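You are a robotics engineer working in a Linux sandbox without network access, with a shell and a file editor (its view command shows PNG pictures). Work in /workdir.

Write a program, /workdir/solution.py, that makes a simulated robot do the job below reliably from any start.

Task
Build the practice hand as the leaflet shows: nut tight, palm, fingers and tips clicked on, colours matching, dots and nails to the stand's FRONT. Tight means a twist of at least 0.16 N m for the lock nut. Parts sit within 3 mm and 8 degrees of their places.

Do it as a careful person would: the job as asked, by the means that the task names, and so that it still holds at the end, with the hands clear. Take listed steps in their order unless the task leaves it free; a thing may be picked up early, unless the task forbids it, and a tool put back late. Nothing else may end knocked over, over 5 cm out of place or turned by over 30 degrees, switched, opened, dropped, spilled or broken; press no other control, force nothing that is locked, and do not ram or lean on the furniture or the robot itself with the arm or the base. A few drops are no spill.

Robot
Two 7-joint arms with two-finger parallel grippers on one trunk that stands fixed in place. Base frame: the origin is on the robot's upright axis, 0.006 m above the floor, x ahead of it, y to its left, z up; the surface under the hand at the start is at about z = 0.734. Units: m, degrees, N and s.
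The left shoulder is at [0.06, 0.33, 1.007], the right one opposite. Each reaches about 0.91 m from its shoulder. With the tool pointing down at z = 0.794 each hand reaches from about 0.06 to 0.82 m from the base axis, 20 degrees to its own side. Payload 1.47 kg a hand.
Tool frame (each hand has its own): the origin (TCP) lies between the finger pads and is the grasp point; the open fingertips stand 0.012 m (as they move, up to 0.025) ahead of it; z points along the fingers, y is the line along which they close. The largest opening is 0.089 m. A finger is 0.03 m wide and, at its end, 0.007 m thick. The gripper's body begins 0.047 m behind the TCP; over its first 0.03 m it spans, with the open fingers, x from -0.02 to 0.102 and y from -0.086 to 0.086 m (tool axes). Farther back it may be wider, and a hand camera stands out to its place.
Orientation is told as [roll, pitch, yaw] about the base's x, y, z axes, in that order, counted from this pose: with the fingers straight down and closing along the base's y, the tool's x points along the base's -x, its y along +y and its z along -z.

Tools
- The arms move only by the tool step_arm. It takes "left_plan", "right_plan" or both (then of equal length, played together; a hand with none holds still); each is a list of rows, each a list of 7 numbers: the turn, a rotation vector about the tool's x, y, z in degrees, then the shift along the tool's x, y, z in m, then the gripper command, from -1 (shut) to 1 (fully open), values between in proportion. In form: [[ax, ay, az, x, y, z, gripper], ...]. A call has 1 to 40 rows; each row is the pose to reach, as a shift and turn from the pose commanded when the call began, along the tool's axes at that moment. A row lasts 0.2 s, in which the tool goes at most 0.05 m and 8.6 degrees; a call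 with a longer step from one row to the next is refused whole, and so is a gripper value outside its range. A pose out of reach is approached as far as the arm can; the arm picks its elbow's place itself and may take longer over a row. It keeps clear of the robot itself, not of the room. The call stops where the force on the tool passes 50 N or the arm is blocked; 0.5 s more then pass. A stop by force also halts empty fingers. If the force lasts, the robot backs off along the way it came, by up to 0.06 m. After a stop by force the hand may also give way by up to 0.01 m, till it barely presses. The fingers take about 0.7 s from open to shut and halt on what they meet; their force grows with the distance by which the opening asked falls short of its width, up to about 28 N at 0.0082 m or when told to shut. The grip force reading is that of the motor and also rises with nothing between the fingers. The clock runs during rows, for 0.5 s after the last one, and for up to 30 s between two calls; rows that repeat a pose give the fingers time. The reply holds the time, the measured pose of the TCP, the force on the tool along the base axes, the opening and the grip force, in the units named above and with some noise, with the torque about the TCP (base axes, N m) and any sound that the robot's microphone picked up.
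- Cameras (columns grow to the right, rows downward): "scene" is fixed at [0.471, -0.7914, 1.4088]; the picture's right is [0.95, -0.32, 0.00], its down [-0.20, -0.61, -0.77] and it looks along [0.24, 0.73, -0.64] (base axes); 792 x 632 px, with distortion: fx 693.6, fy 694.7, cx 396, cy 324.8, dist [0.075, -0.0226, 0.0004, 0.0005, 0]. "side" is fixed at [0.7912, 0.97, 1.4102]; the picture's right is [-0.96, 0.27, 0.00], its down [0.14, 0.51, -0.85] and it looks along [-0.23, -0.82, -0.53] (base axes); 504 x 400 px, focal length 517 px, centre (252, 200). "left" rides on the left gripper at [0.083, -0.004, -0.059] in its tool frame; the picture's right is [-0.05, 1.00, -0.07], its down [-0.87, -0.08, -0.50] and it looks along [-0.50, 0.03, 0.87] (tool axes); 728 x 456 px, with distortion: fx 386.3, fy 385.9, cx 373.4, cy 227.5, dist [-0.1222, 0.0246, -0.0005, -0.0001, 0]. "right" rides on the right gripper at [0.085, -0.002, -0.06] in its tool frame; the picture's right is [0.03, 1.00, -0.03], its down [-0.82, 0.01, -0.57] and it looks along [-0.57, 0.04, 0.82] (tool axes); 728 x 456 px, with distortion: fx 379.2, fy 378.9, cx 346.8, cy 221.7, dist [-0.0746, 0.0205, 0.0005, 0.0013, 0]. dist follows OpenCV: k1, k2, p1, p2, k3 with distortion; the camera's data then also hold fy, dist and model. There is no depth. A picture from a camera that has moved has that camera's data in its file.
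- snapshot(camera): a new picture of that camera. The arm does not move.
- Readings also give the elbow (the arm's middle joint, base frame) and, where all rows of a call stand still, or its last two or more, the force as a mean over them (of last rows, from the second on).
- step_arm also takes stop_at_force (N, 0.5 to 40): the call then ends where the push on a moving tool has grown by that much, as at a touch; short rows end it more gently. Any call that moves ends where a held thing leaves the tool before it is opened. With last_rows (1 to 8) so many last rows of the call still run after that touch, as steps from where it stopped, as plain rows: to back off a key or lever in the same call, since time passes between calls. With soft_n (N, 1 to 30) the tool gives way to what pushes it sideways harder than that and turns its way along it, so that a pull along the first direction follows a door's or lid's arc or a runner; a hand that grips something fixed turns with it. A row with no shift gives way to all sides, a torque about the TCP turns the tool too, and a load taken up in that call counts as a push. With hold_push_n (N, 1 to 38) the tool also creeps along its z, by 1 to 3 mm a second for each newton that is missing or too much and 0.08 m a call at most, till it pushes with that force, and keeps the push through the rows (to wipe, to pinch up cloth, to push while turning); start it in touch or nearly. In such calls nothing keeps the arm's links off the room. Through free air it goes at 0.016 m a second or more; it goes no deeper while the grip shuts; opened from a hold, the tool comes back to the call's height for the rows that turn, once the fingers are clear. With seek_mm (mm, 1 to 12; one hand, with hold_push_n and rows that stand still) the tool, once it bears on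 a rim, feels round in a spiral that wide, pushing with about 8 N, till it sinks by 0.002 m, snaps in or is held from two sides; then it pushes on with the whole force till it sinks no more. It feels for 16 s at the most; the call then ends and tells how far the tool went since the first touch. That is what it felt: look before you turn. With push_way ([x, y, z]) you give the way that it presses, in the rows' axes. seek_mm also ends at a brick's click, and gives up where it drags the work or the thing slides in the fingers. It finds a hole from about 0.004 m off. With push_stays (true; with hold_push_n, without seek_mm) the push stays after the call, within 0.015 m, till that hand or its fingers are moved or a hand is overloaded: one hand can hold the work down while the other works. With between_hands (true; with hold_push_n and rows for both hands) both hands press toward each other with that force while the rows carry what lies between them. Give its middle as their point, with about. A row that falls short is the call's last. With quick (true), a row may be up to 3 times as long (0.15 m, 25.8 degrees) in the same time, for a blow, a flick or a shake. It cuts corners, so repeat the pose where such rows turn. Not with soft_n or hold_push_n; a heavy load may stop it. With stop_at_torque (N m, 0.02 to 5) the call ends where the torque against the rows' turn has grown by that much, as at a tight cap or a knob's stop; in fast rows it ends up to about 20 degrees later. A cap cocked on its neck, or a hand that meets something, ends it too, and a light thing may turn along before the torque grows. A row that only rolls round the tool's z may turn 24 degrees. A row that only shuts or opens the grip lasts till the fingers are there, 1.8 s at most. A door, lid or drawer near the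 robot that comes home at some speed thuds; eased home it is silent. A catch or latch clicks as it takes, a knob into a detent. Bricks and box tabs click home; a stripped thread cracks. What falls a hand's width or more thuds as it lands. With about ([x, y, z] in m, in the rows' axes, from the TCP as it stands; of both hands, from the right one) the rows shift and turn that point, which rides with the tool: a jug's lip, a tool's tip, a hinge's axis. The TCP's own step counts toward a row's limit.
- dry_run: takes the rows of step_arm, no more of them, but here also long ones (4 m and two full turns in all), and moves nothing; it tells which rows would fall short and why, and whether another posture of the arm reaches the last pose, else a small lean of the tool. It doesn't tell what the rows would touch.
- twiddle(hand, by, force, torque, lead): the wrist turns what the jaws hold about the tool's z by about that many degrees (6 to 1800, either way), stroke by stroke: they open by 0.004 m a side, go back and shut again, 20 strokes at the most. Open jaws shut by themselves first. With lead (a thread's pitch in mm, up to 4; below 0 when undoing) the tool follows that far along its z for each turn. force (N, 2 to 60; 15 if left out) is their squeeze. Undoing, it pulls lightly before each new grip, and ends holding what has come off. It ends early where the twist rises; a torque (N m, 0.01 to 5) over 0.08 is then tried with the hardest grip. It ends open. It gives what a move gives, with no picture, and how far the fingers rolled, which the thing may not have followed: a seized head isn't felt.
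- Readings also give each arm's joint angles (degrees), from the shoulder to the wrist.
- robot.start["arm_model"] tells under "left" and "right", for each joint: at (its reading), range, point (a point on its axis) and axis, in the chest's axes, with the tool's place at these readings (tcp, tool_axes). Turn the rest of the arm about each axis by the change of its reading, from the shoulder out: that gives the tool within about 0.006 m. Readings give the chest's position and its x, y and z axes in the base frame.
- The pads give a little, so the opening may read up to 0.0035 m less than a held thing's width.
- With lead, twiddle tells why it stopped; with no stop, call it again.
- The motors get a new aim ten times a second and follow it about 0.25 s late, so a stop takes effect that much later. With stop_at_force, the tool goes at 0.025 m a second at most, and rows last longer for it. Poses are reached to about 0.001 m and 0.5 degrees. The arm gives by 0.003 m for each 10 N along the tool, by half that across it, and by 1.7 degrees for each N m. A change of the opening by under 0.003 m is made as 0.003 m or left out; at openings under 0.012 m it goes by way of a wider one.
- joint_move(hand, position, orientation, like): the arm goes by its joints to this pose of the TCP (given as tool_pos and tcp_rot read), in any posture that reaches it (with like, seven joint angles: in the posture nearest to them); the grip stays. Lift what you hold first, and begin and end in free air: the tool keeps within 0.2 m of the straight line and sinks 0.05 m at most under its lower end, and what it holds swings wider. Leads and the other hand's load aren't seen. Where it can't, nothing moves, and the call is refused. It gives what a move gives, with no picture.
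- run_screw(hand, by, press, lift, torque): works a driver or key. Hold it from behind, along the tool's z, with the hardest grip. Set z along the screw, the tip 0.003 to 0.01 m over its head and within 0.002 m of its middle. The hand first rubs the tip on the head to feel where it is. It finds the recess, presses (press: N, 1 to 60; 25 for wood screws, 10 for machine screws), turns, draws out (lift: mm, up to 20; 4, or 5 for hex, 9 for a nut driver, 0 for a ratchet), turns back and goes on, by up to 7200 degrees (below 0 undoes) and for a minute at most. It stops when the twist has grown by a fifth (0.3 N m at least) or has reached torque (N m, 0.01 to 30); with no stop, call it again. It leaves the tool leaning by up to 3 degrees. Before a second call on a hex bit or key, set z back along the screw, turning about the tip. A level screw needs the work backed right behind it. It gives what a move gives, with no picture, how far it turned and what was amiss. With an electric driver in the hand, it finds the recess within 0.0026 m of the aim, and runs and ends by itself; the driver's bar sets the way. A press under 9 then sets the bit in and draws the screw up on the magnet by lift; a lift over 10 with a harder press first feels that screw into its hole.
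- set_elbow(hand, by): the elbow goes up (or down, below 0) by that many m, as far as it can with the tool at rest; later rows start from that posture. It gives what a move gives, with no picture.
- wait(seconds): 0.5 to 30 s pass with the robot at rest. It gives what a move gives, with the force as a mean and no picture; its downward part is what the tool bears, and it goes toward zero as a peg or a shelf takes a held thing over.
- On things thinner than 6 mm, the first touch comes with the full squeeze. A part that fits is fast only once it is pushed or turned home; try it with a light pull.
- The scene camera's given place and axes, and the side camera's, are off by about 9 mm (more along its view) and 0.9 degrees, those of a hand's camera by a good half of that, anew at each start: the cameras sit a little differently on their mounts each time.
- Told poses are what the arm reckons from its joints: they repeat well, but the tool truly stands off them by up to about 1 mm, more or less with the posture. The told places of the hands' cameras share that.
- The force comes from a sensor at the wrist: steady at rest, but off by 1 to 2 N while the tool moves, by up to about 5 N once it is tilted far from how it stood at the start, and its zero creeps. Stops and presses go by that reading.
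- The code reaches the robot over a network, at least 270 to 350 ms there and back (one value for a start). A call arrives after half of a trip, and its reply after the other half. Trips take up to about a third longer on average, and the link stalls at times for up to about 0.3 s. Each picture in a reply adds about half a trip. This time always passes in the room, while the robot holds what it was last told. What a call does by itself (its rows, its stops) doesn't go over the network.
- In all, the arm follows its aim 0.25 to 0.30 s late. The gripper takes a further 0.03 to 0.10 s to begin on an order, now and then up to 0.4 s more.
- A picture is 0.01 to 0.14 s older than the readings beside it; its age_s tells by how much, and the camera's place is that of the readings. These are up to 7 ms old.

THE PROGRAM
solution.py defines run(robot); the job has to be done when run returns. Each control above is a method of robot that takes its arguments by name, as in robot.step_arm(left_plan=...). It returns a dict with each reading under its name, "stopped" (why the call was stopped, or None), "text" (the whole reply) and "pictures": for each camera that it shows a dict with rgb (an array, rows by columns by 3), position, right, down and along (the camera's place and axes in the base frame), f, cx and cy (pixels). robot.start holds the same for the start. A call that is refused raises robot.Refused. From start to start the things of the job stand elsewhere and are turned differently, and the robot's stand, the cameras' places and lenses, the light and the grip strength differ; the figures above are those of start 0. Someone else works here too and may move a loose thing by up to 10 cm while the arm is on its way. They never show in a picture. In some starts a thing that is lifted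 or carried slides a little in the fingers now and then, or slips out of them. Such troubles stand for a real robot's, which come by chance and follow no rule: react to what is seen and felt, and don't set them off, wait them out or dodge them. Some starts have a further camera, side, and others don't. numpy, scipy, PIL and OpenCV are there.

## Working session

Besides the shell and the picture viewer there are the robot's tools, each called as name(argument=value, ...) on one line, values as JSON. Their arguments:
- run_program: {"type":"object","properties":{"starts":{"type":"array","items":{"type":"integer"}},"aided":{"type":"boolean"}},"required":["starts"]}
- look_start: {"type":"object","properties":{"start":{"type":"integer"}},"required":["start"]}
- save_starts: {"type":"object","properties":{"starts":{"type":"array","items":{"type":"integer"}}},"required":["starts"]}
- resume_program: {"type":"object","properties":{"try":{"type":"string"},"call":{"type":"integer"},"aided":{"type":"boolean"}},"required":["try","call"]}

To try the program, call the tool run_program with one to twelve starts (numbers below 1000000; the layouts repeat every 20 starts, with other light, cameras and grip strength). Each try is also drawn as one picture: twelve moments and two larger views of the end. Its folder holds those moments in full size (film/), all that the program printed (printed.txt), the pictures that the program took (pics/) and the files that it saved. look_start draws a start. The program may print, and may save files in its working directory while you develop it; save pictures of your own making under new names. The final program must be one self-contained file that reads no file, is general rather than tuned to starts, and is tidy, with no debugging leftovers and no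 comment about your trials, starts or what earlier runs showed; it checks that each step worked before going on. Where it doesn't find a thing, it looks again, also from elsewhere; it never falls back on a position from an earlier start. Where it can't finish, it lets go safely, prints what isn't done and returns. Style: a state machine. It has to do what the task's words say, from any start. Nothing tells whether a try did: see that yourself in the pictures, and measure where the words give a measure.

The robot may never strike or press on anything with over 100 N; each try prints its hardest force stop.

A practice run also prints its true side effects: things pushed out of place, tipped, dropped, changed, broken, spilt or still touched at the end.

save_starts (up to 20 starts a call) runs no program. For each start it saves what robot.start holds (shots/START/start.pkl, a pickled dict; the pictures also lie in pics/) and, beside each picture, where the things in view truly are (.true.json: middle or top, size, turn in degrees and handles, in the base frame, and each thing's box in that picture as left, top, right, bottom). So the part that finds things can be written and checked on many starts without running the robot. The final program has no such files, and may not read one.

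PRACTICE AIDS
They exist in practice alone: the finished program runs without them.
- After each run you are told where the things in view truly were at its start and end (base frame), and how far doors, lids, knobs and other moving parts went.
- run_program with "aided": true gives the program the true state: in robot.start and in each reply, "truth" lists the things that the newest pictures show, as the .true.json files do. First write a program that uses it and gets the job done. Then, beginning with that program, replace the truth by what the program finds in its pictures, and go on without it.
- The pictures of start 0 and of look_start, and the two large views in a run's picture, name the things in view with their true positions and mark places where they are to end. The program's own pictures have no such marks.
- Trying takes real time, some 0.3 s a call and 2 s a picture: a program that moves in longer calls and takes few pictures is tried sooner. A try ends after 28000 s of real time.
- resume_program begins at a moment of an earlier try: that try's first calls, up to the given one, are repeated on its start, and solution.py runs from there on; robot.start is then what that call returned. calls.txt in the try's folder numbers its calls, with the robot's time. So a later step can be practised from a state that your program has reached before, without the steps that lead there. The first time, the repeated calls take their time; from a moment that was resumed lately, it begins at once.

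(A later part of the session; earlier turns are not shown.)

run_program(starts=[3,4,5,14], aided=true)

```text
start 3: the program ran to its end; ended at 3048 s after 1652 calls; force stops 0; side effects: none; picture: runs/014_start3/film.png
truly, at the start (base frame, m): wrist collar middle [0.523, 0.268, 0.745], turned -135.0 degrees; wrist sleeve middle [0.712, -0.279, 0.768], turned -12.0 degrees; lock nut middle [0.603, 0.334, 0.748], turned 132.0 degrees; practice palm middle [0.765, -0.107, 0.793], turned -86.0 degrees; practice thumb middle [0.682, 0.325, 0.752], turned 31.0 degrees; practice index finger middle [0.703, 0.384, 0.769], turned -57.0 degrees; practice middle finger middle [0.723, 0.188, 0.774], turned 128.0 degrees; practice ring finger middle [0.714, 0.339, 0.771], turned -62.0 degrees; practice little finger middle [0.711, 0.226, 0.763], turned -58.0 degrees; red nail fingertip middle [0.553, -0.149, 0.743], turned -89.0 degrees; pink nail fingertip middle [0.744, -0.32, 0.75], turned 113.0 degrees; purple nail fingertip middle [0.588, -0.085, 0.75], turned 165.0 degrees; teal nail fingertip middle [0.606, -0.343, 0.747], turned -149.0 degrees; yellow nail fingertip middle [0.843, -0.081, 0.749], turned 85.0 degrees; staff t-shirt middle [0.672, 0.61, 0.784], its own corners (two of the hem, then the upper outer ends) [[0.708, 0.712, 0.74], [0.692, 0.679, 0.739], [0.625, 0.704, 0.769], [0.64, 0.705, 0.742]], the middle of its top edge [0.654, 0.55, 0.816], 12% lying open; wash tub middle [0.666, 0.607, 0.774], turned 4.0 degrees
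truly, at the end (base frame, m): wrist collar middle [0.694, 0.062, 0.769], turned -61.0 degrees; wrist sleeve middle [0.694, 0.063, 0.794], turned 23.0 degrees; lock nut middle [0.694, 0.062, 0.826], turned 5.0 degrees; practice palm middle [0.695, 0.048, 0.885], turned -85.0 degrees; practice thumb middle [0.699, 0.001, 0.898], turned -85.0 degrees; practice index finger middle [0.697, 0.028, 0.952], turned -85.0 degrees; practice middle finger middle [0.695, 0.051, 0.956], turned -85.0 degrees; practice ring finger middle [0.693, 0.074, 0.953], turned -86.0 degrees; practice little finger middle [0.691, 0.096, 0.946], turned -85.0 degrees; red nail fingertip middle [0.609, 0.247, 0.758], turned -91.0 degrees; pink nail fingertip middle [0.745, -0.321, 0.75], turned 113.0 degrees; purple nail fingertip middle [0.588, -0.085, 0.75], turned 165.0 degrees; teal nail fingertip middle [0.607, -0.345, 0.746], turned -149.0 degrees; yellow nail fingertip middle [0.844, -0.081, 0.749], turned 85.0 degrees; guest towel middle [0.679, -0.52, 0.755], its own corners [[0.631, -0.475, 0.737], [0.695, -0.534, 0.74], [0.764, -0.614, 0.74], [0.723, -0.411, 0.739]], 35% lying open; staff t-shirt middle [0.672, 0.61, 0.784], its own corners (two of the hem, then the upper outer ends) [[0.708, 0.712, 0.74], [0.692, 0.679, 0.739], [0.625, 0.704, 0.769], [0.64, 0.705, 0.742]], the middle of its top edge [0.654, 0.55, 0.816], 12% lying open
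pick: the jaws missed the thumb finger
put_on: joint_move was refused: it found no way there; nothing moved
pick: the thumb tip is no longer where it was
pick: the thumb tip is no longer where it was
pick: the thumb tip is no longer where it was
pick: the thumb tip is no longer where it was
pick: the thumb tip is no longer where it was
pick: the thumb tip is no longer where it was
pick: the thumb tip is no longer where it was
pick: the thumb tip is no longer where it was
pick: the thumb tip is no longer where it was
pick: the thumb tip is no longer where it was
pick: the thumb tip is no longer where it was
pick: the thumb tip is no longer where it was
put_on: the thumb tip can't be lined up in this grip
put_on: the thumb tip doesn't go on
put_on: the thumb tip doesn't go on
Not done: thumb tip, index tip, middle tip, ring tip, little tip

start 4: the program did not end by itself; ended at 2846 s after 1521 calls; force stops 0; side effects: hand thumb tip is still touched; picture: runs/014_start4/film.png
truly, at the start (base frame, m): wrist collar middle [0.582, 0.078, 0.764], turned 89.0 degrees; wrist sleeve middle [0.657, -0.312, 0.783], turned -139.0 degrees; lock nut middle [0.647, 0.334, 0.763], turned 98.0 degrees; practice palm middle [0.704, -0.14, 0.772], turned -27.0 degrees; practice thumb middle [0.79, 0.288, 0.767], turned 127.0 degrees; practice index finger middle [0.762, 0.389, 0.785], turned 173.0 degrees; practice middle finger middle [0.753, 0.191, 0.766], turned 111.0 degrees; practice ring finger middle [0.746, 0.332, 0.786], turned -73.0 degrees; practice little finger middle [0.741, 0.22, 0.779], turned 2.0 degrees; red nail fingertip middle [0.573, -0.152, 0.767], turned -155.0 degrees; pink nail fingertip middle [0.601, -0.293, 0.765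], turned 84.0 degrees; purple nail fingertip middle [0.578, -0.016, 0.766], turned 11.0 degrees; teal nail fingertip middle [0.583, -0.196, 0.765], turned -134.0 degrees; yellow nail fingertip middle [0.78, -0.108, 0.764], turned 138.0 degrees; staff t-shirt middle [0.752, 0.608, 0.799], its own corners (two of the hem, then the upper outer ends) [[0.801, 0.704, 0.755], [0.78, 0.673, 0.755], [0.718, 0.707, 0.784], [0.733, 0.706, 0.757]], the middle of its top edge [0.726, 0.551, 0.832], 12% lying open; wash tub middle [0.745, 0.605, 0.789], turned -4.0 degrees
truly, at the end (base frame, m): wrist collar middle [0.7, 0.06, 0.784], turned 73.0 degrees; wrist sleeve middle [0.701, 0.061, 0.809], turned -105.0 degrees; lock nut middle [0.7, 0.061, 0.841], turned -33.0 degrees; practice palm middle [0.699, 0.047, 0.901], turned -96.0 degrees; practice thumb middle [0.693, 0.0, 0.913], turned -95.0 degrees; practice index finger middle [0.696, 0.026, 0.967], turned -97.0 degrees; practice middle finger middle [0.699, 0.049, 0.972], turned -97.0 degrees; practice ring finger middle [0.701, 0.072, 0.969], turned -96.0 degrees; practice little finger middle [0.704, 0.095, 0.961], turned -98.0 degrees; red nail fingertip middle [0.693, -0.001, 0.952], turned -102.0 degrees; pink nail fingertip middle [0.601, -0.292, 0.765], turned 84.0 degrees; purple nail fingertip middle [0.578, -0.015, 0.766], turned 11.0 degrees; teal nail fingertip middle [0.583, -0.196, 0.765], turned -134.0 degrees; yellow nail fingertip middle [0.78, -0.107, 0.764], turned 137.0 degrees; practice hand stand middle [0.7, 0.061, 0.812], turned -96.0 degrees; practice hand board middle [0.712, 0.062, 0.757], turned -94.0 degrees
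fasten: the palm did not click home
put_on: the thumb finger can't be lined up in this grip
fasten: the middle finger did not click home
put_on: the thumb tip doesn't go on
put_on: the thumb tip doesn't go on
put_on: the thumb tip doesn't go on

start 5: the program ran to its end; ended at 2222 s after 1196 calls; force stops 0; side effects: none; picture: runs/014_start5/film.png
truly, at the start (base frame, m): wrist collar middle [0.535, 0.234, 0.755], turned -74.0 degrees; wrist sleeve middle [0.741, -0.242, 0.777], turned -115.0 degrees; lock nut middle [0.593, 0.38, 0.757], turned 112.0 degrees; practice palm middle [0.766, -0.038, 0.802], turned -85.0 degrees; practice thumb middle [0.658, 0.305, 0.761], turned -60.0 degrees; practice index finger middle [0.687, 0.464, 0.779], turned -135.0 degrees; practice middle finger middle [0.717, 0.259, 0.76], turned 123.0 degrees; practice ring finger middle [0.687, 0.41, 0.76], turned -178.0 degrees; practice little finger middle [0.705, 0.291, 0.773], turned 41.0 degrees; red nail fingertip middle [0.611, -0.082, 0.76], turned 1.0 degrees; pink nail fingertip middle [0.6, -0.185, 0.759], turned 94.0 degrees; purple nail fingertip middle [0.634, -0.023, 0.759], turned -110.0 degrees; teal nail fingertip middle [0.612, -0.29, 0.751], turned 46.0 degrees; yellow nail fingertip middle [0.554, -0.072, 0.75], turned 119.0 degrees; staff t-shirt middle [0.655, 0.677, 0.793], its own corners (two of the hem, then the upper outer ends) [[0.689, 0.78, 0.749], [0.673, 0.746, 0.749], [0.606, 0.77, 0.778], [0.621, 0.771, 0.751]], the middle of its top edge [0.639, 0.617, 0.826], 12% lying open
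truly, at the end (base frame, m): wrist collar middle [0.693, 0.129, 0.778], turned -5.0 degrees; wrist sleeve middle [0.693, 0.129, 0.803], turned -80.0 degrees; lock nut middle [0.693, 0.128, 0.835], turned -15.0 degrees; practice palm middle [0.694, 0.115, 0.894], turned -89.0 degrees; practice thumb middle [0.694, 0.067, 0.908], turned -89.0 degrees; practice index finger middle [0.688, 0.464, 0.779], turned -135.0 degrees; practice middle finger middle [0.718, 0.259, 0.76], turned 123.0 degrees; practice ring finger middle [0.688, 0.41, 0.76], turned -178.0 degrees; practice little finger middle [0.706, 0.291, 0.773], turned 41.0 degrees; red nail fingertip middle [0.612, -0.082, 0.76], turned 1.0 degrees; pink nail fingertip middle [0.601, -0.185, 0.759], turned 94.0 degrees; purple nail fingertip middle [0.635, -0.023, 0.759], turned -110.0 degrees; teal nail fingertip middle [0.612, -0.29, 0.751], turned 46.0 degrees; yellow nail fingertip middle [0.554, -0.072, 0.75], turned 119.0 degrees; guest towel middle [0.69, -0.453, 0.764], its own corners [[0.642, -0.409, 0.746], [0.707, -0.466, 0.749], [0.778, -0.545, 0.749], [0.732, -0.342, 0.748]], 35% lying open
fasten: the palm did not click home
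fasten: the palm did not click home
fasten: the palm did not click home
fasten: the palm did not click home
fasten: the palm did not click home
fasten: the palm did not click home
fasten: the palm did not click home
fasten: the palm did not click home
pick: the jaws missed the thumb finger
fasten: the thumb finger did not click home
fasten: the thumb finger did not click home
fasten: the thumb finger did not click home
fasten: the thumb finger did not click home
fasten: the jaws missed the thumb finger
fasten: the thumb finger did not click home
fasten: the thumb finger did not click home
fasten: the thumb finger did not click home
fasten: the thumb finger did not click home
fasten: the thumb finger did not click home
fasten: the thumb finger did not click home
fasten: the thumb finger did not click home
fasten: the thumb finger did not click home
fasten: the thumb finger did not click home
Not done: thumb finger, index finger, middle finger, ring finger, little finger, thumb tip, index tip, middle tip, ring tip, little tip

start 14: the program did not end by itself; ended at 2927 s after 1579 calls; force stops 0; side effects: hand thumb tip is still touched; picture: runs/014_start14/film.png
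truly, at the start (base frame, m): wrist collar middle [0.554, 0.291, 0.751], turned 134.0 degrees; wrist sleeve middle [0.557, -0.143, 0.762], turned 9.0 degrees; lock nut middle [0.609, 0.408, 0.75], turned -57.0 degrees; practice palm middle [0.763, -0.012, 0.795], turned -85.0 degrees; practice thumb middle [0.758, 0.453, 0.754], turned -89.0 degrees; practice index finger middle [0.702, 0.489, 0.772], turned -106.0 degrees; practice middle finger middle [0.719, 0.296, 0.753], turned 95.0 degrees; practice ring finger middle [0.708, 0.446, 0.773], turned 7.0 degrees; practice little finger middle [0.727, 0.329, 0.766], turned -6.0 degrees; red nail fingertip middle [0.607, -0.106, 0.754], turned -75.0 degrees; pink nail fingertip middle [0.742, -0.208, 0.752], turned -128.0 degrees; purple nail fingertip middle [0.696, 0.054, 0.753], turned 103.0 degrees; teal nail fingertip middle [0.812, -0.023, 0.752], turned -104.0 degrees; yellow nail fingertip middle [0.605, -0.014, 0.751], turned -62.0 degrees; practice hand stand middle [0.689, 0.157, 0.798], turned -85.0 degrees; practice hand board middle [0.699, 0.158, 0.744], turned -85.0 degrees
truly, at the end (base frame, m): wrist collar middle [0.695, 0.157, 0.771], turned -30.0 degrees; wrist sleeve middle [0.696, 0.158, 0.796], turned 45.0 degrees; lock nut middle [0.695, 0.157, 0.828], turned -153.0 degrees; practice palm middle [0.696, 0.144, 0.888], turned -88.0 degrees; practice thumb middle [0.698, 0.096, 0.9], turned -87.0 degrees; practice index finger middle [0.697, 0.123, 0.954], turned -88.0 degrees; practice middle finger middle [0.696, 0.146, 0.959], turned -88.0 degrees; practice ring finger middle [0.695, 0.169, 0.956], turned 94.0 degrees; practice little finger middle [0.694, 0.192, 0.948], turned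 -86.0 degrees; red nail fingertip middle [0.698, 0.096, 0.94], turned -88.0 degrees; pink nail fingertip middle [0.744, -0.208, 0.752], turned -128.0 degrees; purple nail fingertip middle [0.697, 0.055, 0.753], turned 103.0 degrees; teal nail fingertip middle [0.814, -0.023, 0.752], turned -104.0 degrees; yellow nail fingertip middle [0.607, -0.014, 0.751], turned -63.0 degrees; practice hand stand middle [0.695, 0.157, 0.798], turned -87.0 degrees; practice hand board middle [0.701, 0.158, 0.744], turned -85.0 degrees
fasten: the nut is not tight
fasten: the nut is not tight
fasten: the palm did not click home
fasten: the palm did not click home
fasten: the palm did not click home
fasten: the palm did not click home
locate: the thumb tip is not where it seemed to be
locate: the thumb tip is not where it seemed to be
put_on: the thumb tip doesn't go on
put_on: the thumb tip doesn't go on
recover: something is under the thumb tip
recover: something is under the thumb tip
recover: something is under the thumb tip
recover: something is under the thumb tip
recover: something is under the thumb tip
recover: something is under the thumb tip
recover: something is under the thumb tip
```

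```bash
cd /workdir; awk 'NR%4==1' /tmp/mon.txt | cut -c1-150; for s in 3 4 5 14; do echo $s $(grep -c snap runs/014_start$s/calls.txt) $(grep -c joint_move runs/014_start$s/calls.txt) $(grep -c step_arm runs/014_start$s/calls.txt) $(grep -c wait runs/014_start$s/calls.txt) $(ls runs/014_start$s/pics | grep -c png) $(stat -c %y runs/014_start$s/log.txt); done; grep -v '^  ' runs/014_start3/log.txt | cut -c1-170 | head -120
```

```text
bash: line 221: setsid: command not found
3 240 712 538 161 244 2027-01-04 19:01:50.603613789 +0000
4 199 496 715 111 203 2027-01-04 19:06:14.599623438 +0000
5 136 440 509 111 140 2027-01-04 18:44:43.042453972 +0000
14 198 495 765 121 202 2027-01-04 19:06:12.591623365 +0000
survey (42s) board [693.7  62.5 742.1] -86.1 missing []
inspect (0s) collar [523.  268.4 745.8] tilt 8.6 yaw -0.6 | err [0.  0.4 0.8] true tilt 9 yaw -135.0
plan (2s) collar: left merit 0.82 th-40 ph-160 w56.1 cost -1.6 to [693.7  62.5 762.1] seats=True 
pick collar
confirm (0s) collar q0.81 [523.  268.3 745.2] tilt 8.6 yaw 0.1 | err [-0.   0.3  0.2] true tilt 9 yaw -135.0
sight_held (0s) q0.81 [522.9 267.8 785. ] tilt 8.4 yaw -0.1 | err [-0.1 -0.2  0. ] true tilt 9 yaw -135.0 inhand [16.7  0.7 22.8]
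put_on left
sight_held (0s) q0.81 [693.2  62.1 872.2] tilt 0.8 yaw 74.0 | err [ 0.2  0.1 -0.8] true tilt 0 yaw -62.0 inhand [16.9  0.2 23.9]
track (0s) s0.77 [693.6  62.6] -86.1 true [693.  62.] -86.0
sight_held (0s) q0.78 [693.1  63.4 864.4] tilt 0.4 yaw 73.9 | err [ 0.1  0.4 -0.6] true tilt 1 yaw -62.0 inhand [17.3  0.1 22.6]
aim (0s) 2 [692.3  64.8 791.3] move [ -0.4  -0.3 -94.6] turn [-0.3 -0.2 -0.1]
track (0s) s0.77 [693.4  62.6] -86.1 true [693.  62.] -86.0
sight_held (0s) q0.79 [692.1  62.9 860.9] tilt 0.4 yaw 73.9 | err [ 0.1  0.9 -0.1] true tilt 1 yaw -62.0 inhand [17.2  0.1 22.8]
aim (0s) 2 [692.2  64.6 791.2] move [  0.6  -0.1 -91.1] turn [-0.2 -0.2 -0.1]
slide_on (0s) collar k0 True off [ 0.3  0.2 -1. ]
release collar clicks 0 off [ 0.3  0.2 -1. ]
track (0s) s0.66 [693.5  62.4] -86.1 true [693.  62.] -86.0
on_seat (0s) collar q0.57 [-0.1 -0.3 -0.4] [ 0.2 -0.2 -0. ] SEAT [693.5  62.4 769.1] tilt 0.0 yaw -86.1 | err [ 0.5 -0.6  0.1] true tilt 0 yaw -61.0
inspect (0s) sleeve [ 712.9 -278.9  768.1] tilt 0.1 yaw -0.9 | err [0.9 0.1 0.1] true tilt 0 yaw -12.0
plan (1s) sleeve: right merit 1.06 th30 ph160 w47.0 cost -2.8 to [693.5  62.4 768.1] seats=True 
pick sleeve
confirm (0s) sleeve q0.96 [ 712.7 -279.1  768. ] tilt 0.1 yaw -0.5 | err [ 0.7 -0.1  0. ] true tilt 0 yaw -12.0
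sight_held (0s) q0.87 [ 712.7 -279.   808. ] tilt 0.1 yaw -0.4 | err [ 0.7 -1.   0. ] true tilt 0 yaw -12.0 inhand [-15.1   0.1  39. ]
put_on right
sight_held (0s) q0.82 [692.9  62.5 892.4] tilt 0.1 yaw 33.7 | err [-0.1 -0.5  0.4] true tilt 0 yaw 22.0 inhand [-15.4   0.3  38.5]
track (0s) s0.73 [693.6  62.2] -86.1 true [693.  62.] -86.0
sight_held (0s) q0.77 [693.2  63.1 882.9] tilt 0.0 yaw 33.7 | err [ 0.2  0.1 -0.1] true tilt 0 yaw 22.0 inhand [-15.4   0.   38.6]
aim (0s) 2 [687.8  60.5 809.4] move [  0.4  -1.1 -88.6] turn [-0. -0. -0.]
track (0s) s0.73 [693.6  62.2] -86.1 true [693.  62.] -86.0
sight_held (0s) q0.80 [693.5  62.1 879.2] tilt 0.0 yaw 33.7 | err [ 0.5 -0.9 -0.8] true tilt 0 yaw 22.0 inhand [-15.4  -0.   38.6]
aim (0s) 2 [687.8  60.5 809.2] move [  0.2  -0.1 -85.1] turn [-0.1 -0.  -0.1]
slide_on (0s) sleeve k0 True off [-0.7  0.2 -0.3]
release sleeve clicks 0 off [-0.3  0.5 -0.1]
track (0s) s0.73 [693.4  62.2] -86.1 true [693.  62.] -86.0
on_seat (0s) sleeve q0.90 [-0.5  0.  -0.3] [0.1 0.4 0. ] SEAT [693.4  62.2 794.1] tilt 0.0 yaw -86.1 | err [ 0.4 -0.8  0.1] true tilt 0 yaw 22.0
inspect (0s) nut [604.3 333.7 748.1] tilt 0.5 yaw 0.3 | err [ 1.3 -0.3  0.1] true tilt 0 yaw 132.0
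plan (1s) nut: left merit 0.78 th20 ph-180 w41.6 cost -2.1 to [693.4  62.2 820.1] seats=True 
pick nut
confirm (0s) nut q0.86 [603.7 333.7 747.9] tilt 0.5 yaw 0.5 | err [ 0.7 -0.3 -0.1] true tilt 0 yaw 132.0
sight_held (0s) q0.81 [603.7 333.5 787.1] tilt 0.5 yaw 0.6 | err [ 0.7 -0.5 -0.9] true tilt 0 yaw 132.0 inhand [-14.2   0.4  27. ]
put_on left
sight_held (0s) q0.41 [693.4  63.7 871.9] tilt 0.1 yaw -46.1 | err [-0.6  0.7 -1.1] true tilt 0 yaw 85.0 inhand [-14.5   0.1  27.1]
track (0s) s0.73 [693.5  62.5] -86.1 true [693.  62.] -86.0
sight_held (0s) q0.49 [693.8  61.8 863.6] tilt 0.9 yaw -46.1 | err [ 0.8  0.8 -0.4] true tilt 0 yaw 85.0 inhand [-14.    0.1  26.5]
aim (0s) 2 [696.1  59.6 850.3] move [ -0.1   1.  -37.1] turn [ 0.2 -0.8 -0. ]
track (0s) s0.74 [693.4  62.5] -86.1 true [693.  62.] -86.0
sight_held (0s) q0.45 [693.2  63.1 859.7] tilt 0.4 yaw -46.1 | err [ 0.2  0.1 -0.3] true tilt 1 yaw 85.0 inhand [-14.1   0.   26.6]
aim (0s) 2 [696.2  59.7 850.5] move [  0.2  -0.3 -33. ] turn [-0.2  0.3 -0. ]
slide_on (0s) nut k0 True off [-0.1  0.   9.9]
tighten nut
release nut
stroke (0s) -0.01
stroke (0s) -0.01
stroke (0s) -0.02
stroke (0s) -0.04
stroke (0s) 0.01
stroke (0s) -0.01
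stroke (0s) -0.02
stroke (0s) -0.01
stroke (0s) -0.02
stroke (0s) -0.04
stroke (0s) -0.02
stroke (0s) -0.03
stroke (0s) -0.01
stroke (0s) -0.01
stroke (0s) -0.19
stroke (0s) 0.47
track (0s) s0.59 [693.6  62.9] -86.1 true [693.  62.] -86.0
on_seat (0s) nut q0.67 [ 0.2 -0.2 -0.4] [ 0.5 -0.3 -0. ] SEAT [693.6  62.9 826.1] tilt 0.0 yaw -86.1 | err [0.6 0.9 0.1] true tilt 0 yaw 4.0
inspect (1s) palm [ 764.8 -107.2  793.1] tilt 0.1 yaw -86.2 | err [-0.2 -0.2  0.1] true tilt 0 yaw -86.0
plan (3s) palm: right merit 0.85 th40 ph-14 w47.3 cost -0.9 to [714.2 -62.8 742.1] seats=False 
pick palm
confirm (0s) palm q0.91 [ 765.2 -107.3  793. ] tilt 0.1 yaw -86.1 | err [ 0.2 -0.3  0. ] true tilt 0 yaw -86.0
sight_held (0s) q0.69 [ 766.1 -107.8  832.2] tilt 1.8 yaw -94.8 | err [ 1.1  0.2 -0.8] true tilt 2 yaw -95.0 inhand [-37.3  -0.9  58.2]
set_down right
sight_held (0s) q0.71 [715.3 -76.5 834.5] tilt 0.5 yaw -85.5 | err [ 0.3 -0.5 -0.5] true tilt 0 yaw -86.0 inhand [-37.7  -1.6  57.7]
release palm
inspect (1s) palm [715.4 -76.  792.7] tilt 0.1 yaw -86.0 | err [ 0.4 -0.  -0.3] true tilt 0 yaw -86.0
plan (0s) palm: right merit 1.03 th60 ph0 w35.6 cost -1.3 to [693.6  62.9 834.3] seats=True 
pick palm
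confirm (0s) palm q0.84 [715.5 -75.8 793.2] tilt 0.0 yaw -86.2 | err [0.5 0.2 0.2] true tilt 0 yaw -86.0
sight_held (0s) q0.84 [715.3 -76.7 833.7] tilt 0.6 yaw -86.1 | err [ 0.3 -0.7  0.7] true tilt 0 yaw -86.0 inhand [-48.6   0.4  41.2]
put_on right
sight_held (0s) q0.86 [694.9  47.9 917.7] tilt 0.2 yaw -86.0 | err [ 0.9 -1.1  0.7] true tilt 1 yaw -86.0 inhand [-48.4   0.5  40.8]
track (0s) s0.77 [695.3  63.1] -86.1 true [693.  62.] -86.0
sight_held (1s) q0.69 [694.6  50.3 907. ] tilt 1.3 yaw -86.2 | err [0.6 0.3 0. ] true tilt 1 yaw -86.0 inhand [-47.6   0.3  43.1]
aim (1s) 2 [696.3  50.5 897.2] move [  1.7  -2.  -22.2] turn [-1.3 -0.2  0. ]
track (0s) s0.78 [695.3  63.1] -86.1 true [693.  62.] -86.0
sight_held (1s) q0.73 [696.2  49.3 903.9] tilt 0.2 yaw -86.4 | err [ 0.2  0.3 -0.1] true tilt 0 yaw -86.0 inhand [-48.1   0.5  43.5]
aim (1s) 2 [696.4  50.3 898.2] move [ -0.1  -0.2 -18.3] turn [-0.2  0.   0.2]
slide_on (0s) palm k0 True off [-1.1  0.6  3.1]
release palm clicks 1 off [-2.2 -3.  -0.8]
track (0s) s0.73 [694.2  63.3] -86.1 true [693.  63.] -86.0
on_seat (0s) palm q0.72 [ 0.  -0.3 -0. ] [-0.1  0.1  0.2] SEAT [695.1  49.7 885.3] tilt 0.0 yaw -86.1 | err [1.1 0.7 0.3] true tilt 0 yaw -86.0
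inspect (1s) thumb finger [682.8 325.5 752.7] tilt 89.8 yaw 30.7 | err [0.8 0.5 0.7] true tilt 89 yaw 31.0
plan (3s) thumb finger: left merit 1.04 th90 ph-174 w39.0 cost -3.5 to [609.  176.4 751.9] seats=False 
pick thumb finger
confirm (0s) thumb finger q0.78 [683.1 325.6 752.5] tilt 89.7 yaw 30.9 | err [1.1 0.6 0.5] true tilt 89 yaw 31.0
sight_held (0s) q0.54 [682.9 325.3 792.9] tilt 89.4 yaw 30.9 | err [0.9 0.3 0.9] true tilt 89 yaw 31.0 inhand [ -3.6 -19.3  21.1]
set_down left
sight_held (0s) q0.39 [608.7 156.5 791.7] tilt 90.0 yaw 0.3 | err [ 0.7 -0.5  0.7] true tilt 90 yaw 0.0 inhand [ -4.2 -19.2  21.2]
release thumb finger
inspect (1s) thumb finger [607.8 156.8 752.7] tilt 89.7 yaw 0.4 | err [ 0.8 -0.2  0.7] true tilt 89 yaw 1.0
plan (3s) thumb finger: left merit 0.46 th60 ph90 w21.0 cost 1.5 to [617.  157.4 742.1] seats=False 
pick thumb finger
confirm (0s) thumb finger q0.91 [607.6 156.3 752.4] tilt 89.3 yaw 0.4 | err [ 0.6 -0.7  0.4] true tilt 89 yaw 1.0
sight_held (0s) q0.66 [606.7 156.5 791.7] tilt 89.1 yaw 0.7 | err [ 0.7 -0.5 -0.3] true tilt 89 yaw 1.0 inhand [-14.    0.2  33.3]
set_down left
sight_held (0s) q0.67 [617.2 157.4 801.4] tilt 0.3 yaw -6.8 | err [0.2 0.4 0.4] true tilt 0 yaw -6.0 inhand [-14.5   0.3  33.8]
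release thumb finger
inspect (1s) thumb finger [617.1 158.  763.2] tilt 1.3 yaw 70.0 | err [0.1 0.  2.2] true tilt 0 yaw -6.0
plan (1s) thumb finger: left merit 1.00 th25 ph-180 w19.5 cost 0.2 to [698.3   2.4 878.3] seats=True 
pick thumb finger
confirm (0s) thumb finger q0.53 [617.2 158.  763.2] tilt 1.3 yaw 68.7 | err [ 0.2 -0.   2.2] true tilt 0 yaw -6.0
!! pick [thumb finger] n476: the jaws missed the thumb finger
withdraw left
withdraw right
inspect (1s) thumb finger [617.3 158.2 762.1] tilt 0.3 yaw -6.8 | err [0.3 0.2 1.1] true tilt 0 yaw -7.0
plan (1s) thumb finger: left merit 1.00 th25 ph-180 w19.5 cost -0.7 to [698.3   2.4 878.3] seats=True 
pick thumb finger
```

```bash
cd /workdir; (nohup timeout 86000 dev/mon.sh > /tmp/mon.txt 2>&1 &); cat > dev/L.sh <<'E'
#!/bin/bash
# L.sh 14_3 : compact log
IFS=_ read a b <<< "$1"; f=$(printf "/workdir/runs/%03d_start%s/log.txt" $a $b)
awk '/^  [0-9]/{n=$1} {print (/^  /?"":n" ") $0}' $f | sed -E 's/ \([0-9]s\)//; s/ +/ /g; s/\[ /[/g; s/ \]/]/g; s/ true tilt / T /; s/ tilt / /; s/ yaw /,/g; s/stop_at_force/sf/; s/'"'"'//g; s/ finger/F/g; s/ tip/T/g'
E
chmod +x dev/L.sh; dev/L.sh 14_3 | grep -v '^ ' | awk '$1>476' | grep -E 'inspect|plan|confirm|!!|slide_on|release|on_seat' | sed -E 's/SEAT.*//; s/ to \[.*seats/ /' | cut -c1-130 | head -90
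```

```text
488 inspect thumbF [617.3 158.2 762.1] 0.3,-6.8 | err [0.3 0.2 1.1] T 0,-7.0
488 plan thumbF: left merit 1.00 th25 ph-180 w19.5 cost -0.7 =True 
493 confirm thumbF q0.88 [617.4 157.7 762.1] 0.1,-6.7 | err [0.4 -0.3 1.1] T 0,-7.0
517 slide_on thumbF k0 True off [0.3 -0.1 1.8]
524 release thumbF clicks 1 off [0.3 -0.9 -0.1]
528 on_seat thumbF q0.71 [-0. -0.1 0.2] [-0.1 -0.1 0.3] 
542 inspect indexF [703.2 384.7 770.6] 0.3,-55.7 | err [0.2 0.7 1.6] T 0,-57.0
542 plan indexF: left merit 1.05 th25 ph-90 w18.0 cost -3.4 =True 
548 confirm indexF q0.77 [703.7 384.3 770.6] 0.2,-56.9 | err [0.7 0.3 1.6] T 0,-57.0
570 slide_on indexF k0 True off [0.6 0.2 0.8]
576 release indexF clicks 1 off [0.1 -0.5 -0.2]
580 on_seat indexF q0.74 [0. -0.7 -0.] [-1. 0.1 0.3] 
595 inspect middleF [724.2 188.9 774.4] 0.1,115.2 | err [0.2 -0.1 0.4] T 0,128.0
595 plan middleF: left merit 0.47 th-25 ph130 w17.8 cost 8.2 =True 
601 confirm middleF q0.72 [724.4 189.4 774.2] 0.2,123.0 | err [0.4 0.4 0.2] T 0,128.0
618 !! put_on [middleF] n619: joint_move was refused: it found no way there; nothing moved
629 release middleF
640 inspect middleF [618.7 186.6 774.9] 0.0,-47.6 | err [0.7 0.6 0.9] T 0,-47.0
640 plan middleF: left merit 1.00 th35 ph-170 w17.2 cost -2.7 =True 
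645 confirm middleF q0.90 [618.8 186.4 774.9] 0.1,-47.2 | err [0.8 0.4 0.9] T 0,-47.0
669 slide_on middleF k0 True off [-0.2 0.5 1.3]
675 release middleF clicks 1 off [0.1 0.6 -0.3]
679 on_seat middleF q0.79 [0.1 0.1 0.] [0.2 -0.2 -0.5] 
693 inspect ringF [714.8 339.9 771.3] 0.2,-61.9 | err [-0.2 0.9 0.3] T 0,-62.0
693 plan ringF: left merit 1.04 th40 ph-180 w16.5 cost -2.9 =True 
699 confirm ringF q0.88 [714.9 339.7 771.3] 0.1,-62.3 | err [-0.1 0.7 0.3] T 0,-62.0
721 slide_on ringF k0 True off [-0.6 -0.6 0.7]
726 release ringF clicks 1 off [-0.3 -0. -0.5]
730 on_seat ringF q0.81 [-0. 0.1 -0.2] [0.2 0.1 -0.1] 
744 inspect littleF [711.9 226.3 763.7] 0.0,-59.1 | err [-0.1 0.3 0.7] T 0,-58.0
744 plan littleF: left merit 0.99 th25 ph-170 w14.9 cost -2.8 =True 
750 confirm littleF q0.86 [711.6 226. 763.8] 0.2,-59.2 | err [-0.4 0. 0.8] T 0,-58.0
773 slide_on littleF k0 True off [-0.2 -0.4 1.4]
779 release littleF clicks 1 off [-0.4 0.4 -0.2]
783 on_seat littleF q0.79 [0.1 -0.1 -0.] [0.1 -0.4 -0.2] 
799 inspect thumbT [553.1 -149.1 742.8] 88.2,-89.1 | err [0.1 -0.1 -0.2] T 87,-89.0
799 plan (21s) thumbT: left merit 0.63 th10 ph90 w19.3 cost 3.1 =False 
809 !! pick [thumbT] n809: the thumbT is no longer where it was
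836 inspect thumbT [553.1 -149.2 743.] 87.9,-89.4 | err [0.1 -0.2 -0.] T 87,-89.0
836 plan (21s) thumbT: left merit 0.62 th10 ph90 w19.3 cost 2.9 =False 
847 !! pick [thumbT] n847: the thumbT is no longer where it was
874 inspect thumbT [553.1 -149.3 742.7] 88.1,-89.0 | err [0.1 -0.3 -0.3] T 87,-89.0
874 plan (10s) thumbT: left merit 0.72 th10 ph90 w19.3 cost 2.8 =False 
885 !! pick [thumbT] n885: the thumbT is no longer where it was
912 inspect thumbT [552.8 -149.2 743.2] 87.8,-89.3 | err [-0.2 -0.2 0.2] T 87,-89.0
912 plan (16s) thumbT: left merit 0.57 th10 ph90 w19.3 cost 3.0 =False 
923 !! pick [thumbT] n923: the thumbT is no longer where it was
950 inspect thumbT [553.1 -149.1 742.9] 87.8,-89.1 | err [0.1 -0.1 -0.1] T 87,-89.0
950 plan (10s) thumbT: left merit 0.70 th10 ph90 w19.3 cost 2.7 =False 
961 !! pick [thumbT] n961: the thumbT is no longer where it was
988 inspect thumbT [553. -149.3 743.2] 87.8,-89.2 | err [0. -0.3 0.2] T 87,-89.0
988 plan thumbT: left merit 0.86 th10 ph100 w19.2 cost 2.0 =False 
998 !! pick [thumbT] n998: the thumbT is no longer where it was
1025 inspect thumbT [553.2 -149.1 743.] 87.8,-89.2 | err [0.2 -0.1 0.] T 87,-89.0
1025 plan thumbT: left merit 0.72 th10 ph90 w19.3 cost 2.7 =False 
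1035 !! pick [thumbT] n1035: the thumbT is no longer where it was
1062 inspect thumbT [553. -149. 743.1] 87.5,-89.3 | err [-0. -0. 0.1] T 87,-89.0
1062 plan (13s) thumbT: left merit 0.63 th10 ph90 w19.3 cost 2.1 =False 
1072 !! pick [thumbT] n1072: the thumbT is no longer where it was
1099 inspect thumbT [553. -149.2 743.1] 87.9,-89.2 | err [-0. -0.2 0.1] T 87,-89.0
1099 plan (10s) thumbT: left merit 0.73 th10 ph90 w19.3 cost 2.2 =False 
1109 !! pick [thumbT] n1109: the thumbT is no longer where it was
1136 inspect thumbT [552.9 -149.2 743.] 87.8,-89.3 | err [-0.1 -0.2 -0.] T 87,-89.0
1136 plan (18s) thumbT: right merit 1.00 th10 ph90 w19.3 cost 2.8 =False 
1142 !! pick [thumbT] n1142: the thumbT is no longer where it was
1167 inspect thumbT [553.2 -149. 743.] 87.7,-89.2 | err [0.2 0. -0.] T 87,-89.0
1167 plan (10s) thumbT: left merit 0.68 th10 ph90 w19.3 cost 3.0 =False 
1178 !! pick [thumbT] n1178: the thumbT is no longer where it was
1205 inspect thumbT [553.1 -149.2 743.1] 87.8,-89.3 | err [0.1 -0.2 0.1] T 87,-89.0
1205 plan thumbT: left merit 0.91 th10 ph90 w19.3 cost 1.9 =False 
1216 !! pick [thumbT] n1216: the thumbT is no longer where it was
1243 inspect thumbT [553. -149.2 743.] 88.0,-89.2 | err [-0. -0.2 0.] T 87,-89.0
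1243 plan thumbT: left merit 0.86 th-10 ph-80 w19.2 cost 2.9 =False 
1254 confirm thumbT q0.74 [553.4 -149.2 743.1] 88.2,-88.5 | err [0.4 -0.2 0.1] T 87,-89.0
1267 release thumbT
1280 inspect thumbT [608.5 267.3 759.5] 0.6,-83.2 | err [0.5 0.3 1.5] T 0,-83.0
1280 plan thumbT: right merit 0.78 th60 ph-10 w18.9 cost 0.7 =True 
1289 confirm thumbT q0.77 [609.1 266.6 759.4] 0.7,-82.9 | err [1.1 -0.4 1.4] T 0,-83.0
1313 slide_on thumbT k0 False off [0.7 -0.8 10.9]
1316 !! put_on [thumbT] n1316: the thumbT cant be lined up in this grip
1327 release thumbT
1345 inspect thumbT [604. 197.7 759.] 0.7,-78.8 | err [1. 0.7 1.] T 0,-78.0
1345 plan thumbT: right merit 0.52 th50 ph-10 w18.9 cost 0.0 =True 
1354 confirm thumbT q0.81 [604.1 196.6 758.9] 0.8,-78.7 | err [1.1 -0.4 0.9] T 0,-78.0
1378 slide_on thumbT k0 False off [0.7 0.8 11.6]
1384 slide_on thumbT k0 False off [0.1 0.8 11.1]
1388 slide_on thumbT k1 False off [-1.4 1.2 11.3]
1392 slide_on thumbT k2 False off [-0.9 -0.2 11.6]
1396 slide_on thumbT k3 False off [0.2 1.3 10.6]
1400 slide_on thumbT k4 False off [-2.1 -1.4 11.3]
```

```bash
cd /workdir; dev/L.sh 14_3 | awk '$1>=1289 && $1<=1318 || $1>=1356 && $1<=1386' | grep -v 'joint\|snap' | cut -c1-150; echo; dev/L.sh 14_5 | grep -B22 -m1 'did not click' | cut -c1-150;  dev/L.sh 14_5 | grep -B22 -m1 'thumbF did not click' | cut -c1-150; grep -c heard runs/014*/log.txt;  grep -ho "heard.*" runs/014*/log.txt | sed -E 's/[0-9.]+/N/g' | sort | uniq -c
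```

```text
1289 confirm thumbT q0.77 [609.1 266.6 759.4] 0.7,-82.9 | err [1.1 -0.4 1.4] T 0,-83.0
 1290 t2372 step_ r [608.5 250.2 774.8] F [0.2 -0.8 0.1] Tz0.06 w31.2 {sf: 5.0} 
 1291 t2373 step_ r [607.9 254. 772.8] F [0.6 -0.8 0.3] Tz0.08 w31.2 {sf: 5.0} 
 1292 t2374 step_ r [608.3 254.2 773.4] F [0.3 -0.9 1.] Tz0.06 w19.1 
 1293 t2377 step_ r [608.2 253.9 813.8] F [0.3 -1.3 0.3] Tz0.06 w19.1 {sf: 10} 
1294 sight_held q0.59 [608.8 266.5 798.9] 1.5,-82.2 | err [0.8 -0.5 -0.1] T 1,-83.0 inhand [-21.1 0.3 26.6]
1294 put_on right
1298 sight_held q0.57 [698.8 1.4 1019.8] 0.3,-84.0 | err [0.8 -0.6 -1.2] T 1,-87.0 inhand [-21.6 0.5 27.]
 1299 t2389 step_ r [696.4 -12.4 956.4] F [0.2 -0.7 0.4] Tz0.06 w19.1 {sf: 5.0} 
1306 track s0.82 [694.3 62.2] -85.4 true [694. 62.] -86.0
1306 sight_held q0.47 [697.8 0.8 941.8] 3.9,-87.3 | err [0.8 -0.2 -0.2] T 1,-89.0 inhand [-21.8 0.1 25.3]
1306 aim 2 [696.4 -12.1 938.5] move [1.2 1.6 -17.] turn [3.7 -1.4 1.8]
 1307 t2400 step_ r [696.6 -11.6 951.1] F [0.1 -1.1 0.4] Tz0.04 w19.1 {sf: 5.0} 
1309 track s0.81 [694.1 62.1] -85.4 true [694. 62.] -86.0
1309 sight_held q0.49 [698.4 1.2 937.9] 5.5,-83.0 | err [0.4 -0.8 0.9] T 5,-87.0 inhand [-22.2 -0.5 23.]
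1309 aim 2 [696.2 -12.5 937.] move [0.9 1.7 -12.9] turn [5.5 -1.3 -2.5]
 1310 t2403 step_ r [696.3 -12.8 948.9] F [0.2 -1.4 0.2] Tz0.07 w19.1 {sf: 5.0} 
 1311 t2406 step_ r [696.5 -12.9 947.3] F [0.4 -1.3 1.1] Tz0.07 w19.1 {sf: 4} {stopped: row 10: touch}
 1312 t2407 step_ r [696.9 -12.8 947.5] F [-1.4 -1.8 2.9] Tz0.06 w19.1 
 1313 t2409 step_ r [696.9 -13.1 947.9] F [0.3 -1.4 0.3] Tz0.07 w19.1 {sf: 15} 
1313 slide_on thumbT k0 False off [0.7 -0.8 10.9]
1315 track s0.81 [694.3 62.1] -85.4 true [694. 62.] -86.0
1315 sight_held q0.34 [699.6 1.6 935.9] 5.2,-60.4 | err [0.6 -0.4 -0.1] T 10,-90.0 inhand [-21.2 -1.1 25.5]
1315 aim 2 [690.5 -10.3 938.] move [-0.7 -2.4 -11.3] turn [-5.2 0.9 -25.1]
 1316 t2412 step_ r [690.9 -13.2 949.3] F [1.5 -4.2 0.3] Tz0.29 w19.1 {sf: 5.0} 
1316 !! put_on [thumbT] n1316: the thumbT cant be lined up in this grip
1316 withdraw left
1316 withdraw right
 1317 t2418 step_ r [691.7 -13.2 1078.3] F [0. -1. 0.4] Tz0.10 w19.1 {sf: 10} 
 1356 t2486 step_ r [604. 184.8 773.4] F [0.8 -1.5 0.] Tz0.10 w30.8 {sf: 5.0} 
 1357 t2487 step_ r [604.7 184.8 774.2] F [0.2 -1.4 2.2] Tz0.08 w19.1 
 1358 t2490 step_ r [604.8 184.7 814.6] F [0.7 -0.6 -0.2] Tz0.08 w18.7 {sf: 10} 
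1359 sight_held q0.38 [604.1 196.7 798.8] 1.5,-76.8 | err [0.1 -0.3 -0.2] T 3,-82.0 inhand [-17.3 0.1 29.9]
1359 put_on right
1363 sight_held q0.47 [698.5 3.3 1020.9] 1.5,-91.0 | err [0.5 0.3 -0.1] T 2,-90.0 inhand [-17.7 0.1 30.]
 1364 t2502 step_ r [698.1 -11.3 957.2] F [0.7 -0.7 0.1] Tz0.11 w18.7 {sf: 5.0} 
1371 track s0.79 [694.3 62.3] -85.3 true [694. 62.] -86.0
1371 sight_held q0.53 [698.6 0.5 941.3] 2.2,-85.2 | err [0.6 -0.5 0.3] T 2,-85.0 inhand [-17.2 -0.3 29.7]
1371 aim 2 [697.7 -10.1 940.2] move [0.4 0.3 -16.8] turn [-2. -0.7 -0.2]
 1372 t2514 step_ r [698.5 -10.1 952.4] F [0.6 -0.8 0.2] Tz0.08 w18.7 {sf: 5.0} 
1374 track s0.79 [694.4 62.3] -85.3 true [694. 62.] -86.0
1374 sight_held q0.60 [699.5 1.4 937.1] 1.1,-84.7 | err [0.5 -0.6 0.1] T 0,-85.0 inhand [-16.9 -0.6 29.6]
1374 aim 2 [697.4 -9.8 940.4] move [-0.3 -0.1 -12.2] turn [-0.6 -1. -0.8]
 1375 t2516 step_ r [697.4 -9.8 952.7] F [0.8 -1.1 -0.1] Tz0.11 w18.7 {sf: 5.0} 
 1376 t2520 step_ r [697.9 -10. 947.9] F [1.1 -0.6 0.9] Tz0.10 w18.7 {sf: 4} {stopped: row 14: touch}
 1377 t2522 step_ r [698. -9.9 947.9] F [0.3 -2.9 2.6] Tz0.11 w18.7 
 1378 t2523 step_ r [698. -9.1 951.9] F [0.9 -1.4 0.] Tz0.13 w18.7 {sf: 15} 
1378 slide_on thumbT k0 False off [0.7 0.8 11.6]
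1380 track s0.78 [694.4 62.4] -85.3 true [694. 62.] -86.0
1380 sight_held q0.60 [699.8 2.4 936.2] 1.7,-85.2 | err [0.8 -0.6 0.2] T 1,-87.0 inhand [-17.1 -0.9 29.8]
1380 aim 2 [696.4 -10.2 940.7] move [-0.6 -0.9 -11.1] turn [0.4 -1.7 -0.2]
 1381 t2526 step_ r [696.3 -9.6 952.4] F [1.1 -1.1 0.2] Tz0.15 w18.7 {sf: 5.0} 
 1382 t2529 step_ r [697. -9.9 948.] F [1.2 -1.1 0.9] Tz0.12 w18.7 {sf: 4} {stopped: row 14: touch}
 1383 t2531 step_ r [697.1 -9.8 948.] F [0.6 -2.8 2.6] Tz0.14 w18.7 
 1384 t2533 step_ r [696.7 -9.3 951.9] F [1.1 -1.1 -0.1] Tz0.16 w18.7 {sf: 15} 
1384 slide_on thumbT k0 False off [0.1 0.8 11.1]
 1385 t2534 step_ r [696.2 -9.7 951.8] F [0.8 -1.7 -0.2] Tz0.10 w18.7 {sf: 5.0} 
 1386 t2537 step_ r [696.8 -9.9 948.3] F [0.9 -3.1 1.2] Tz0.12 w18.7 {sf: 4} {stopped: row 12: touch}

 338 snap right
338 track s0.77 [690.1 129.8] -84.8 true [690. 130.] -85.0
338 sight_held q0.69 [691.6 116.7 912.9] 0.1,-84.7 | err [-0.4 0.7 -0.1] T 0,-85.0 inhand [-48.8 0.3 43.]
338 aim 2 [689.1 143. 907.4] move [-0.3 -0.3 -18.3] turn [-0.1 -0.1 -0.]
 339 t696 step_ l [689.4 143.1 925.8] F [-0.8 0.1 -2.] Tz0.10 w31.1 {sf: 5.0} 
 340 t703 step_ l [689. 143.1 908.5] F [-0.4 0.1 0.1] Tz0.07 w31.1 {sf: 4} {stopped: row 35: touch}
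 341 t705 step_ l [689. 143.1 908.5] F [-1.1 0.5 2.1] Tz0.11 w31.1 
341 slide_on palm k0 True off [-0.1 0.1 1.1]
 342 t707 step_ l [689.2 143.1 908.4] F [-1.3 0.4 3.3] Tz0.09 w31.1 
 343 t709 step_ l [689.5 142.8 908.5] F [-2.7 1. 6.3] Tz0.06 w31.1 
 344 t711 step_ l [689.6 142.4 908.5] F [-4.9 2.5 9.5] Tz0.04 w31.1 
 345 t713 step_ l [689.7 142. 908.6] F [-4.9 2.7 12.9] Tz0.06 w31.1 
 346 t715 step_ l [689.8 141.5 908.6] F [-3.7 2.9 17.8] Tz0.06 w31.1 
 347 t716 step_ l [689.9 141.2 908.6] F [-5.2 4.9 23.2] Tz0.06 w31.1 
 348 t718 step_ l [690.2 141.1 908.7] F [-4.1 3.8 25.4] Tz0.04 w31.1 
 349 t720 step_ l [690. 141.5 908.8] F [0.2 -0.7 15.8] Tz0.07 w31.1 
 350 t722 step_ l [689.5 141.6 908.9] F [2.6 -2.3 10.4] Tz0.10 w31.1 
 351 t724 step_ l [689.4 141.8 908.8] F [4.7 -3.3 5.9] Tz0.27 w31.1 
 352 t726 step_ l [689.3 142. 908.8] F [2.3 -2.7 5.7] Tz0.11 w31.1 
352 release palm clicks 0 off [-0.6 1.1 1.]
 353 t728 step_ l [689.3 142. 908.7] F [-0.5 0.4 -0.8] Tz0.05 w38.1 
 354 t733 step_ l [684. 213.1 953.7] F [-0.5 0.6 -0.7] Tz0.05 w38.1 {sf: 10} 
354 !! fasten [palm] n354: the palm did not click home
 733 snap right
733 track s0.74 [691.2 129.4] -86.2 true [691. 130.] -84.0
733 sight_held q0.57 [695.5 67.8 922.2] 0.1,-85.9 | err [0.5 -0.2 0.2] T 0,-86.0 inhand [-18.7 -0.2 31.2]
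733 aim 2 [696.3 64.6 923.9] move [0.3 0.3 -15.] turn [-0. -0.1 -0.3]
 734 t1385 step_ l [696.1 64.4 939.] F [-1. 1. 0.] Tz0.05 w19.9 {sf: 5.0} 
 735 t1392 step_ l [696.3 64.7 925.4] F [-1. 0.6 0.9] Tz0.05 w19.9 {sf: 4} {stopped: row 29: touch}
 736 t1394 step_ l [696.4 64.7 925.3] F [-1.6 0.7 3.2] Tz0.05 w19.9 
736 slide_on thumbF k0 True off [0. 0.1 1.4]
 737 t1396 step_ l [696.3 64.6 925.3] F [-1.4 1.5 4.2] Tz0.05 w19.9 
 738 t1397 step_ l [696.5 64.4 925.2] F [-5.5 3.7 9.7] Tz0.05 w19.9 
 739 t1399 step_ l [696.5 64.3 925.1] F [-4.3 3.9 12.7] Tz0.05 w19.9 
 740 t1401 step_ l [696.5 63.4 924.9] F [-4.9 3.6 15.3] Tz0.04 w19.9 
 741 t1403 step_ l [696.9 61.2 924.3] F [-4.9 2.7 20.5] Tz0.04 w19.9 
 742 t1405 step_ l [697. 59.9 922.4] F [-4.8 1.9 23.5] Tz0.06 w19.6 
 743 t1407 step_ l [697. 58.1 920.9] F [-4.7 0.9 26.9] Tz0.05 w19.6 
 744 t1409 step_ l [696.9 62.6 921.4] F [-1.1 2.9 18.7] Tz0.00 w19.6 
 745 t1411 step_ l [696.9 64.1 921.9] F [0.9 1.9 12.2] Tz0.02 w19.6 
 746 t1413 step_ l [696.8 64.2 922.] F [4.3 -1. 6.7] Tz0.00 w19.6 
 747 t1414 step_ l [696.7 64.1 922.1] F [1.9 -0.6 5.3] Tz0.02 w19.6 
747 release thumbF clicks 0 off [0.1 -0.4 -1.8]
 748 t1416 step_ l [696.7 64.2 922.1] F [-1.1 1.2 -0.1] Tz0.06 w26.9 
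 749 t1419 step_ l [694. 84.2 965.7] F [-1. 0.6 0.] Tz0.05 w26.9 {sf: 10} 
749 !! fasten [thumbF] n749: the thumbF did not click home
runs/014_start14/log.txt:6
runs/014_start3/log.txt:6
runs/014_start4/log.txt:6
runs/014_start5/log.txt:1
     19 heard': 'snap'}
```

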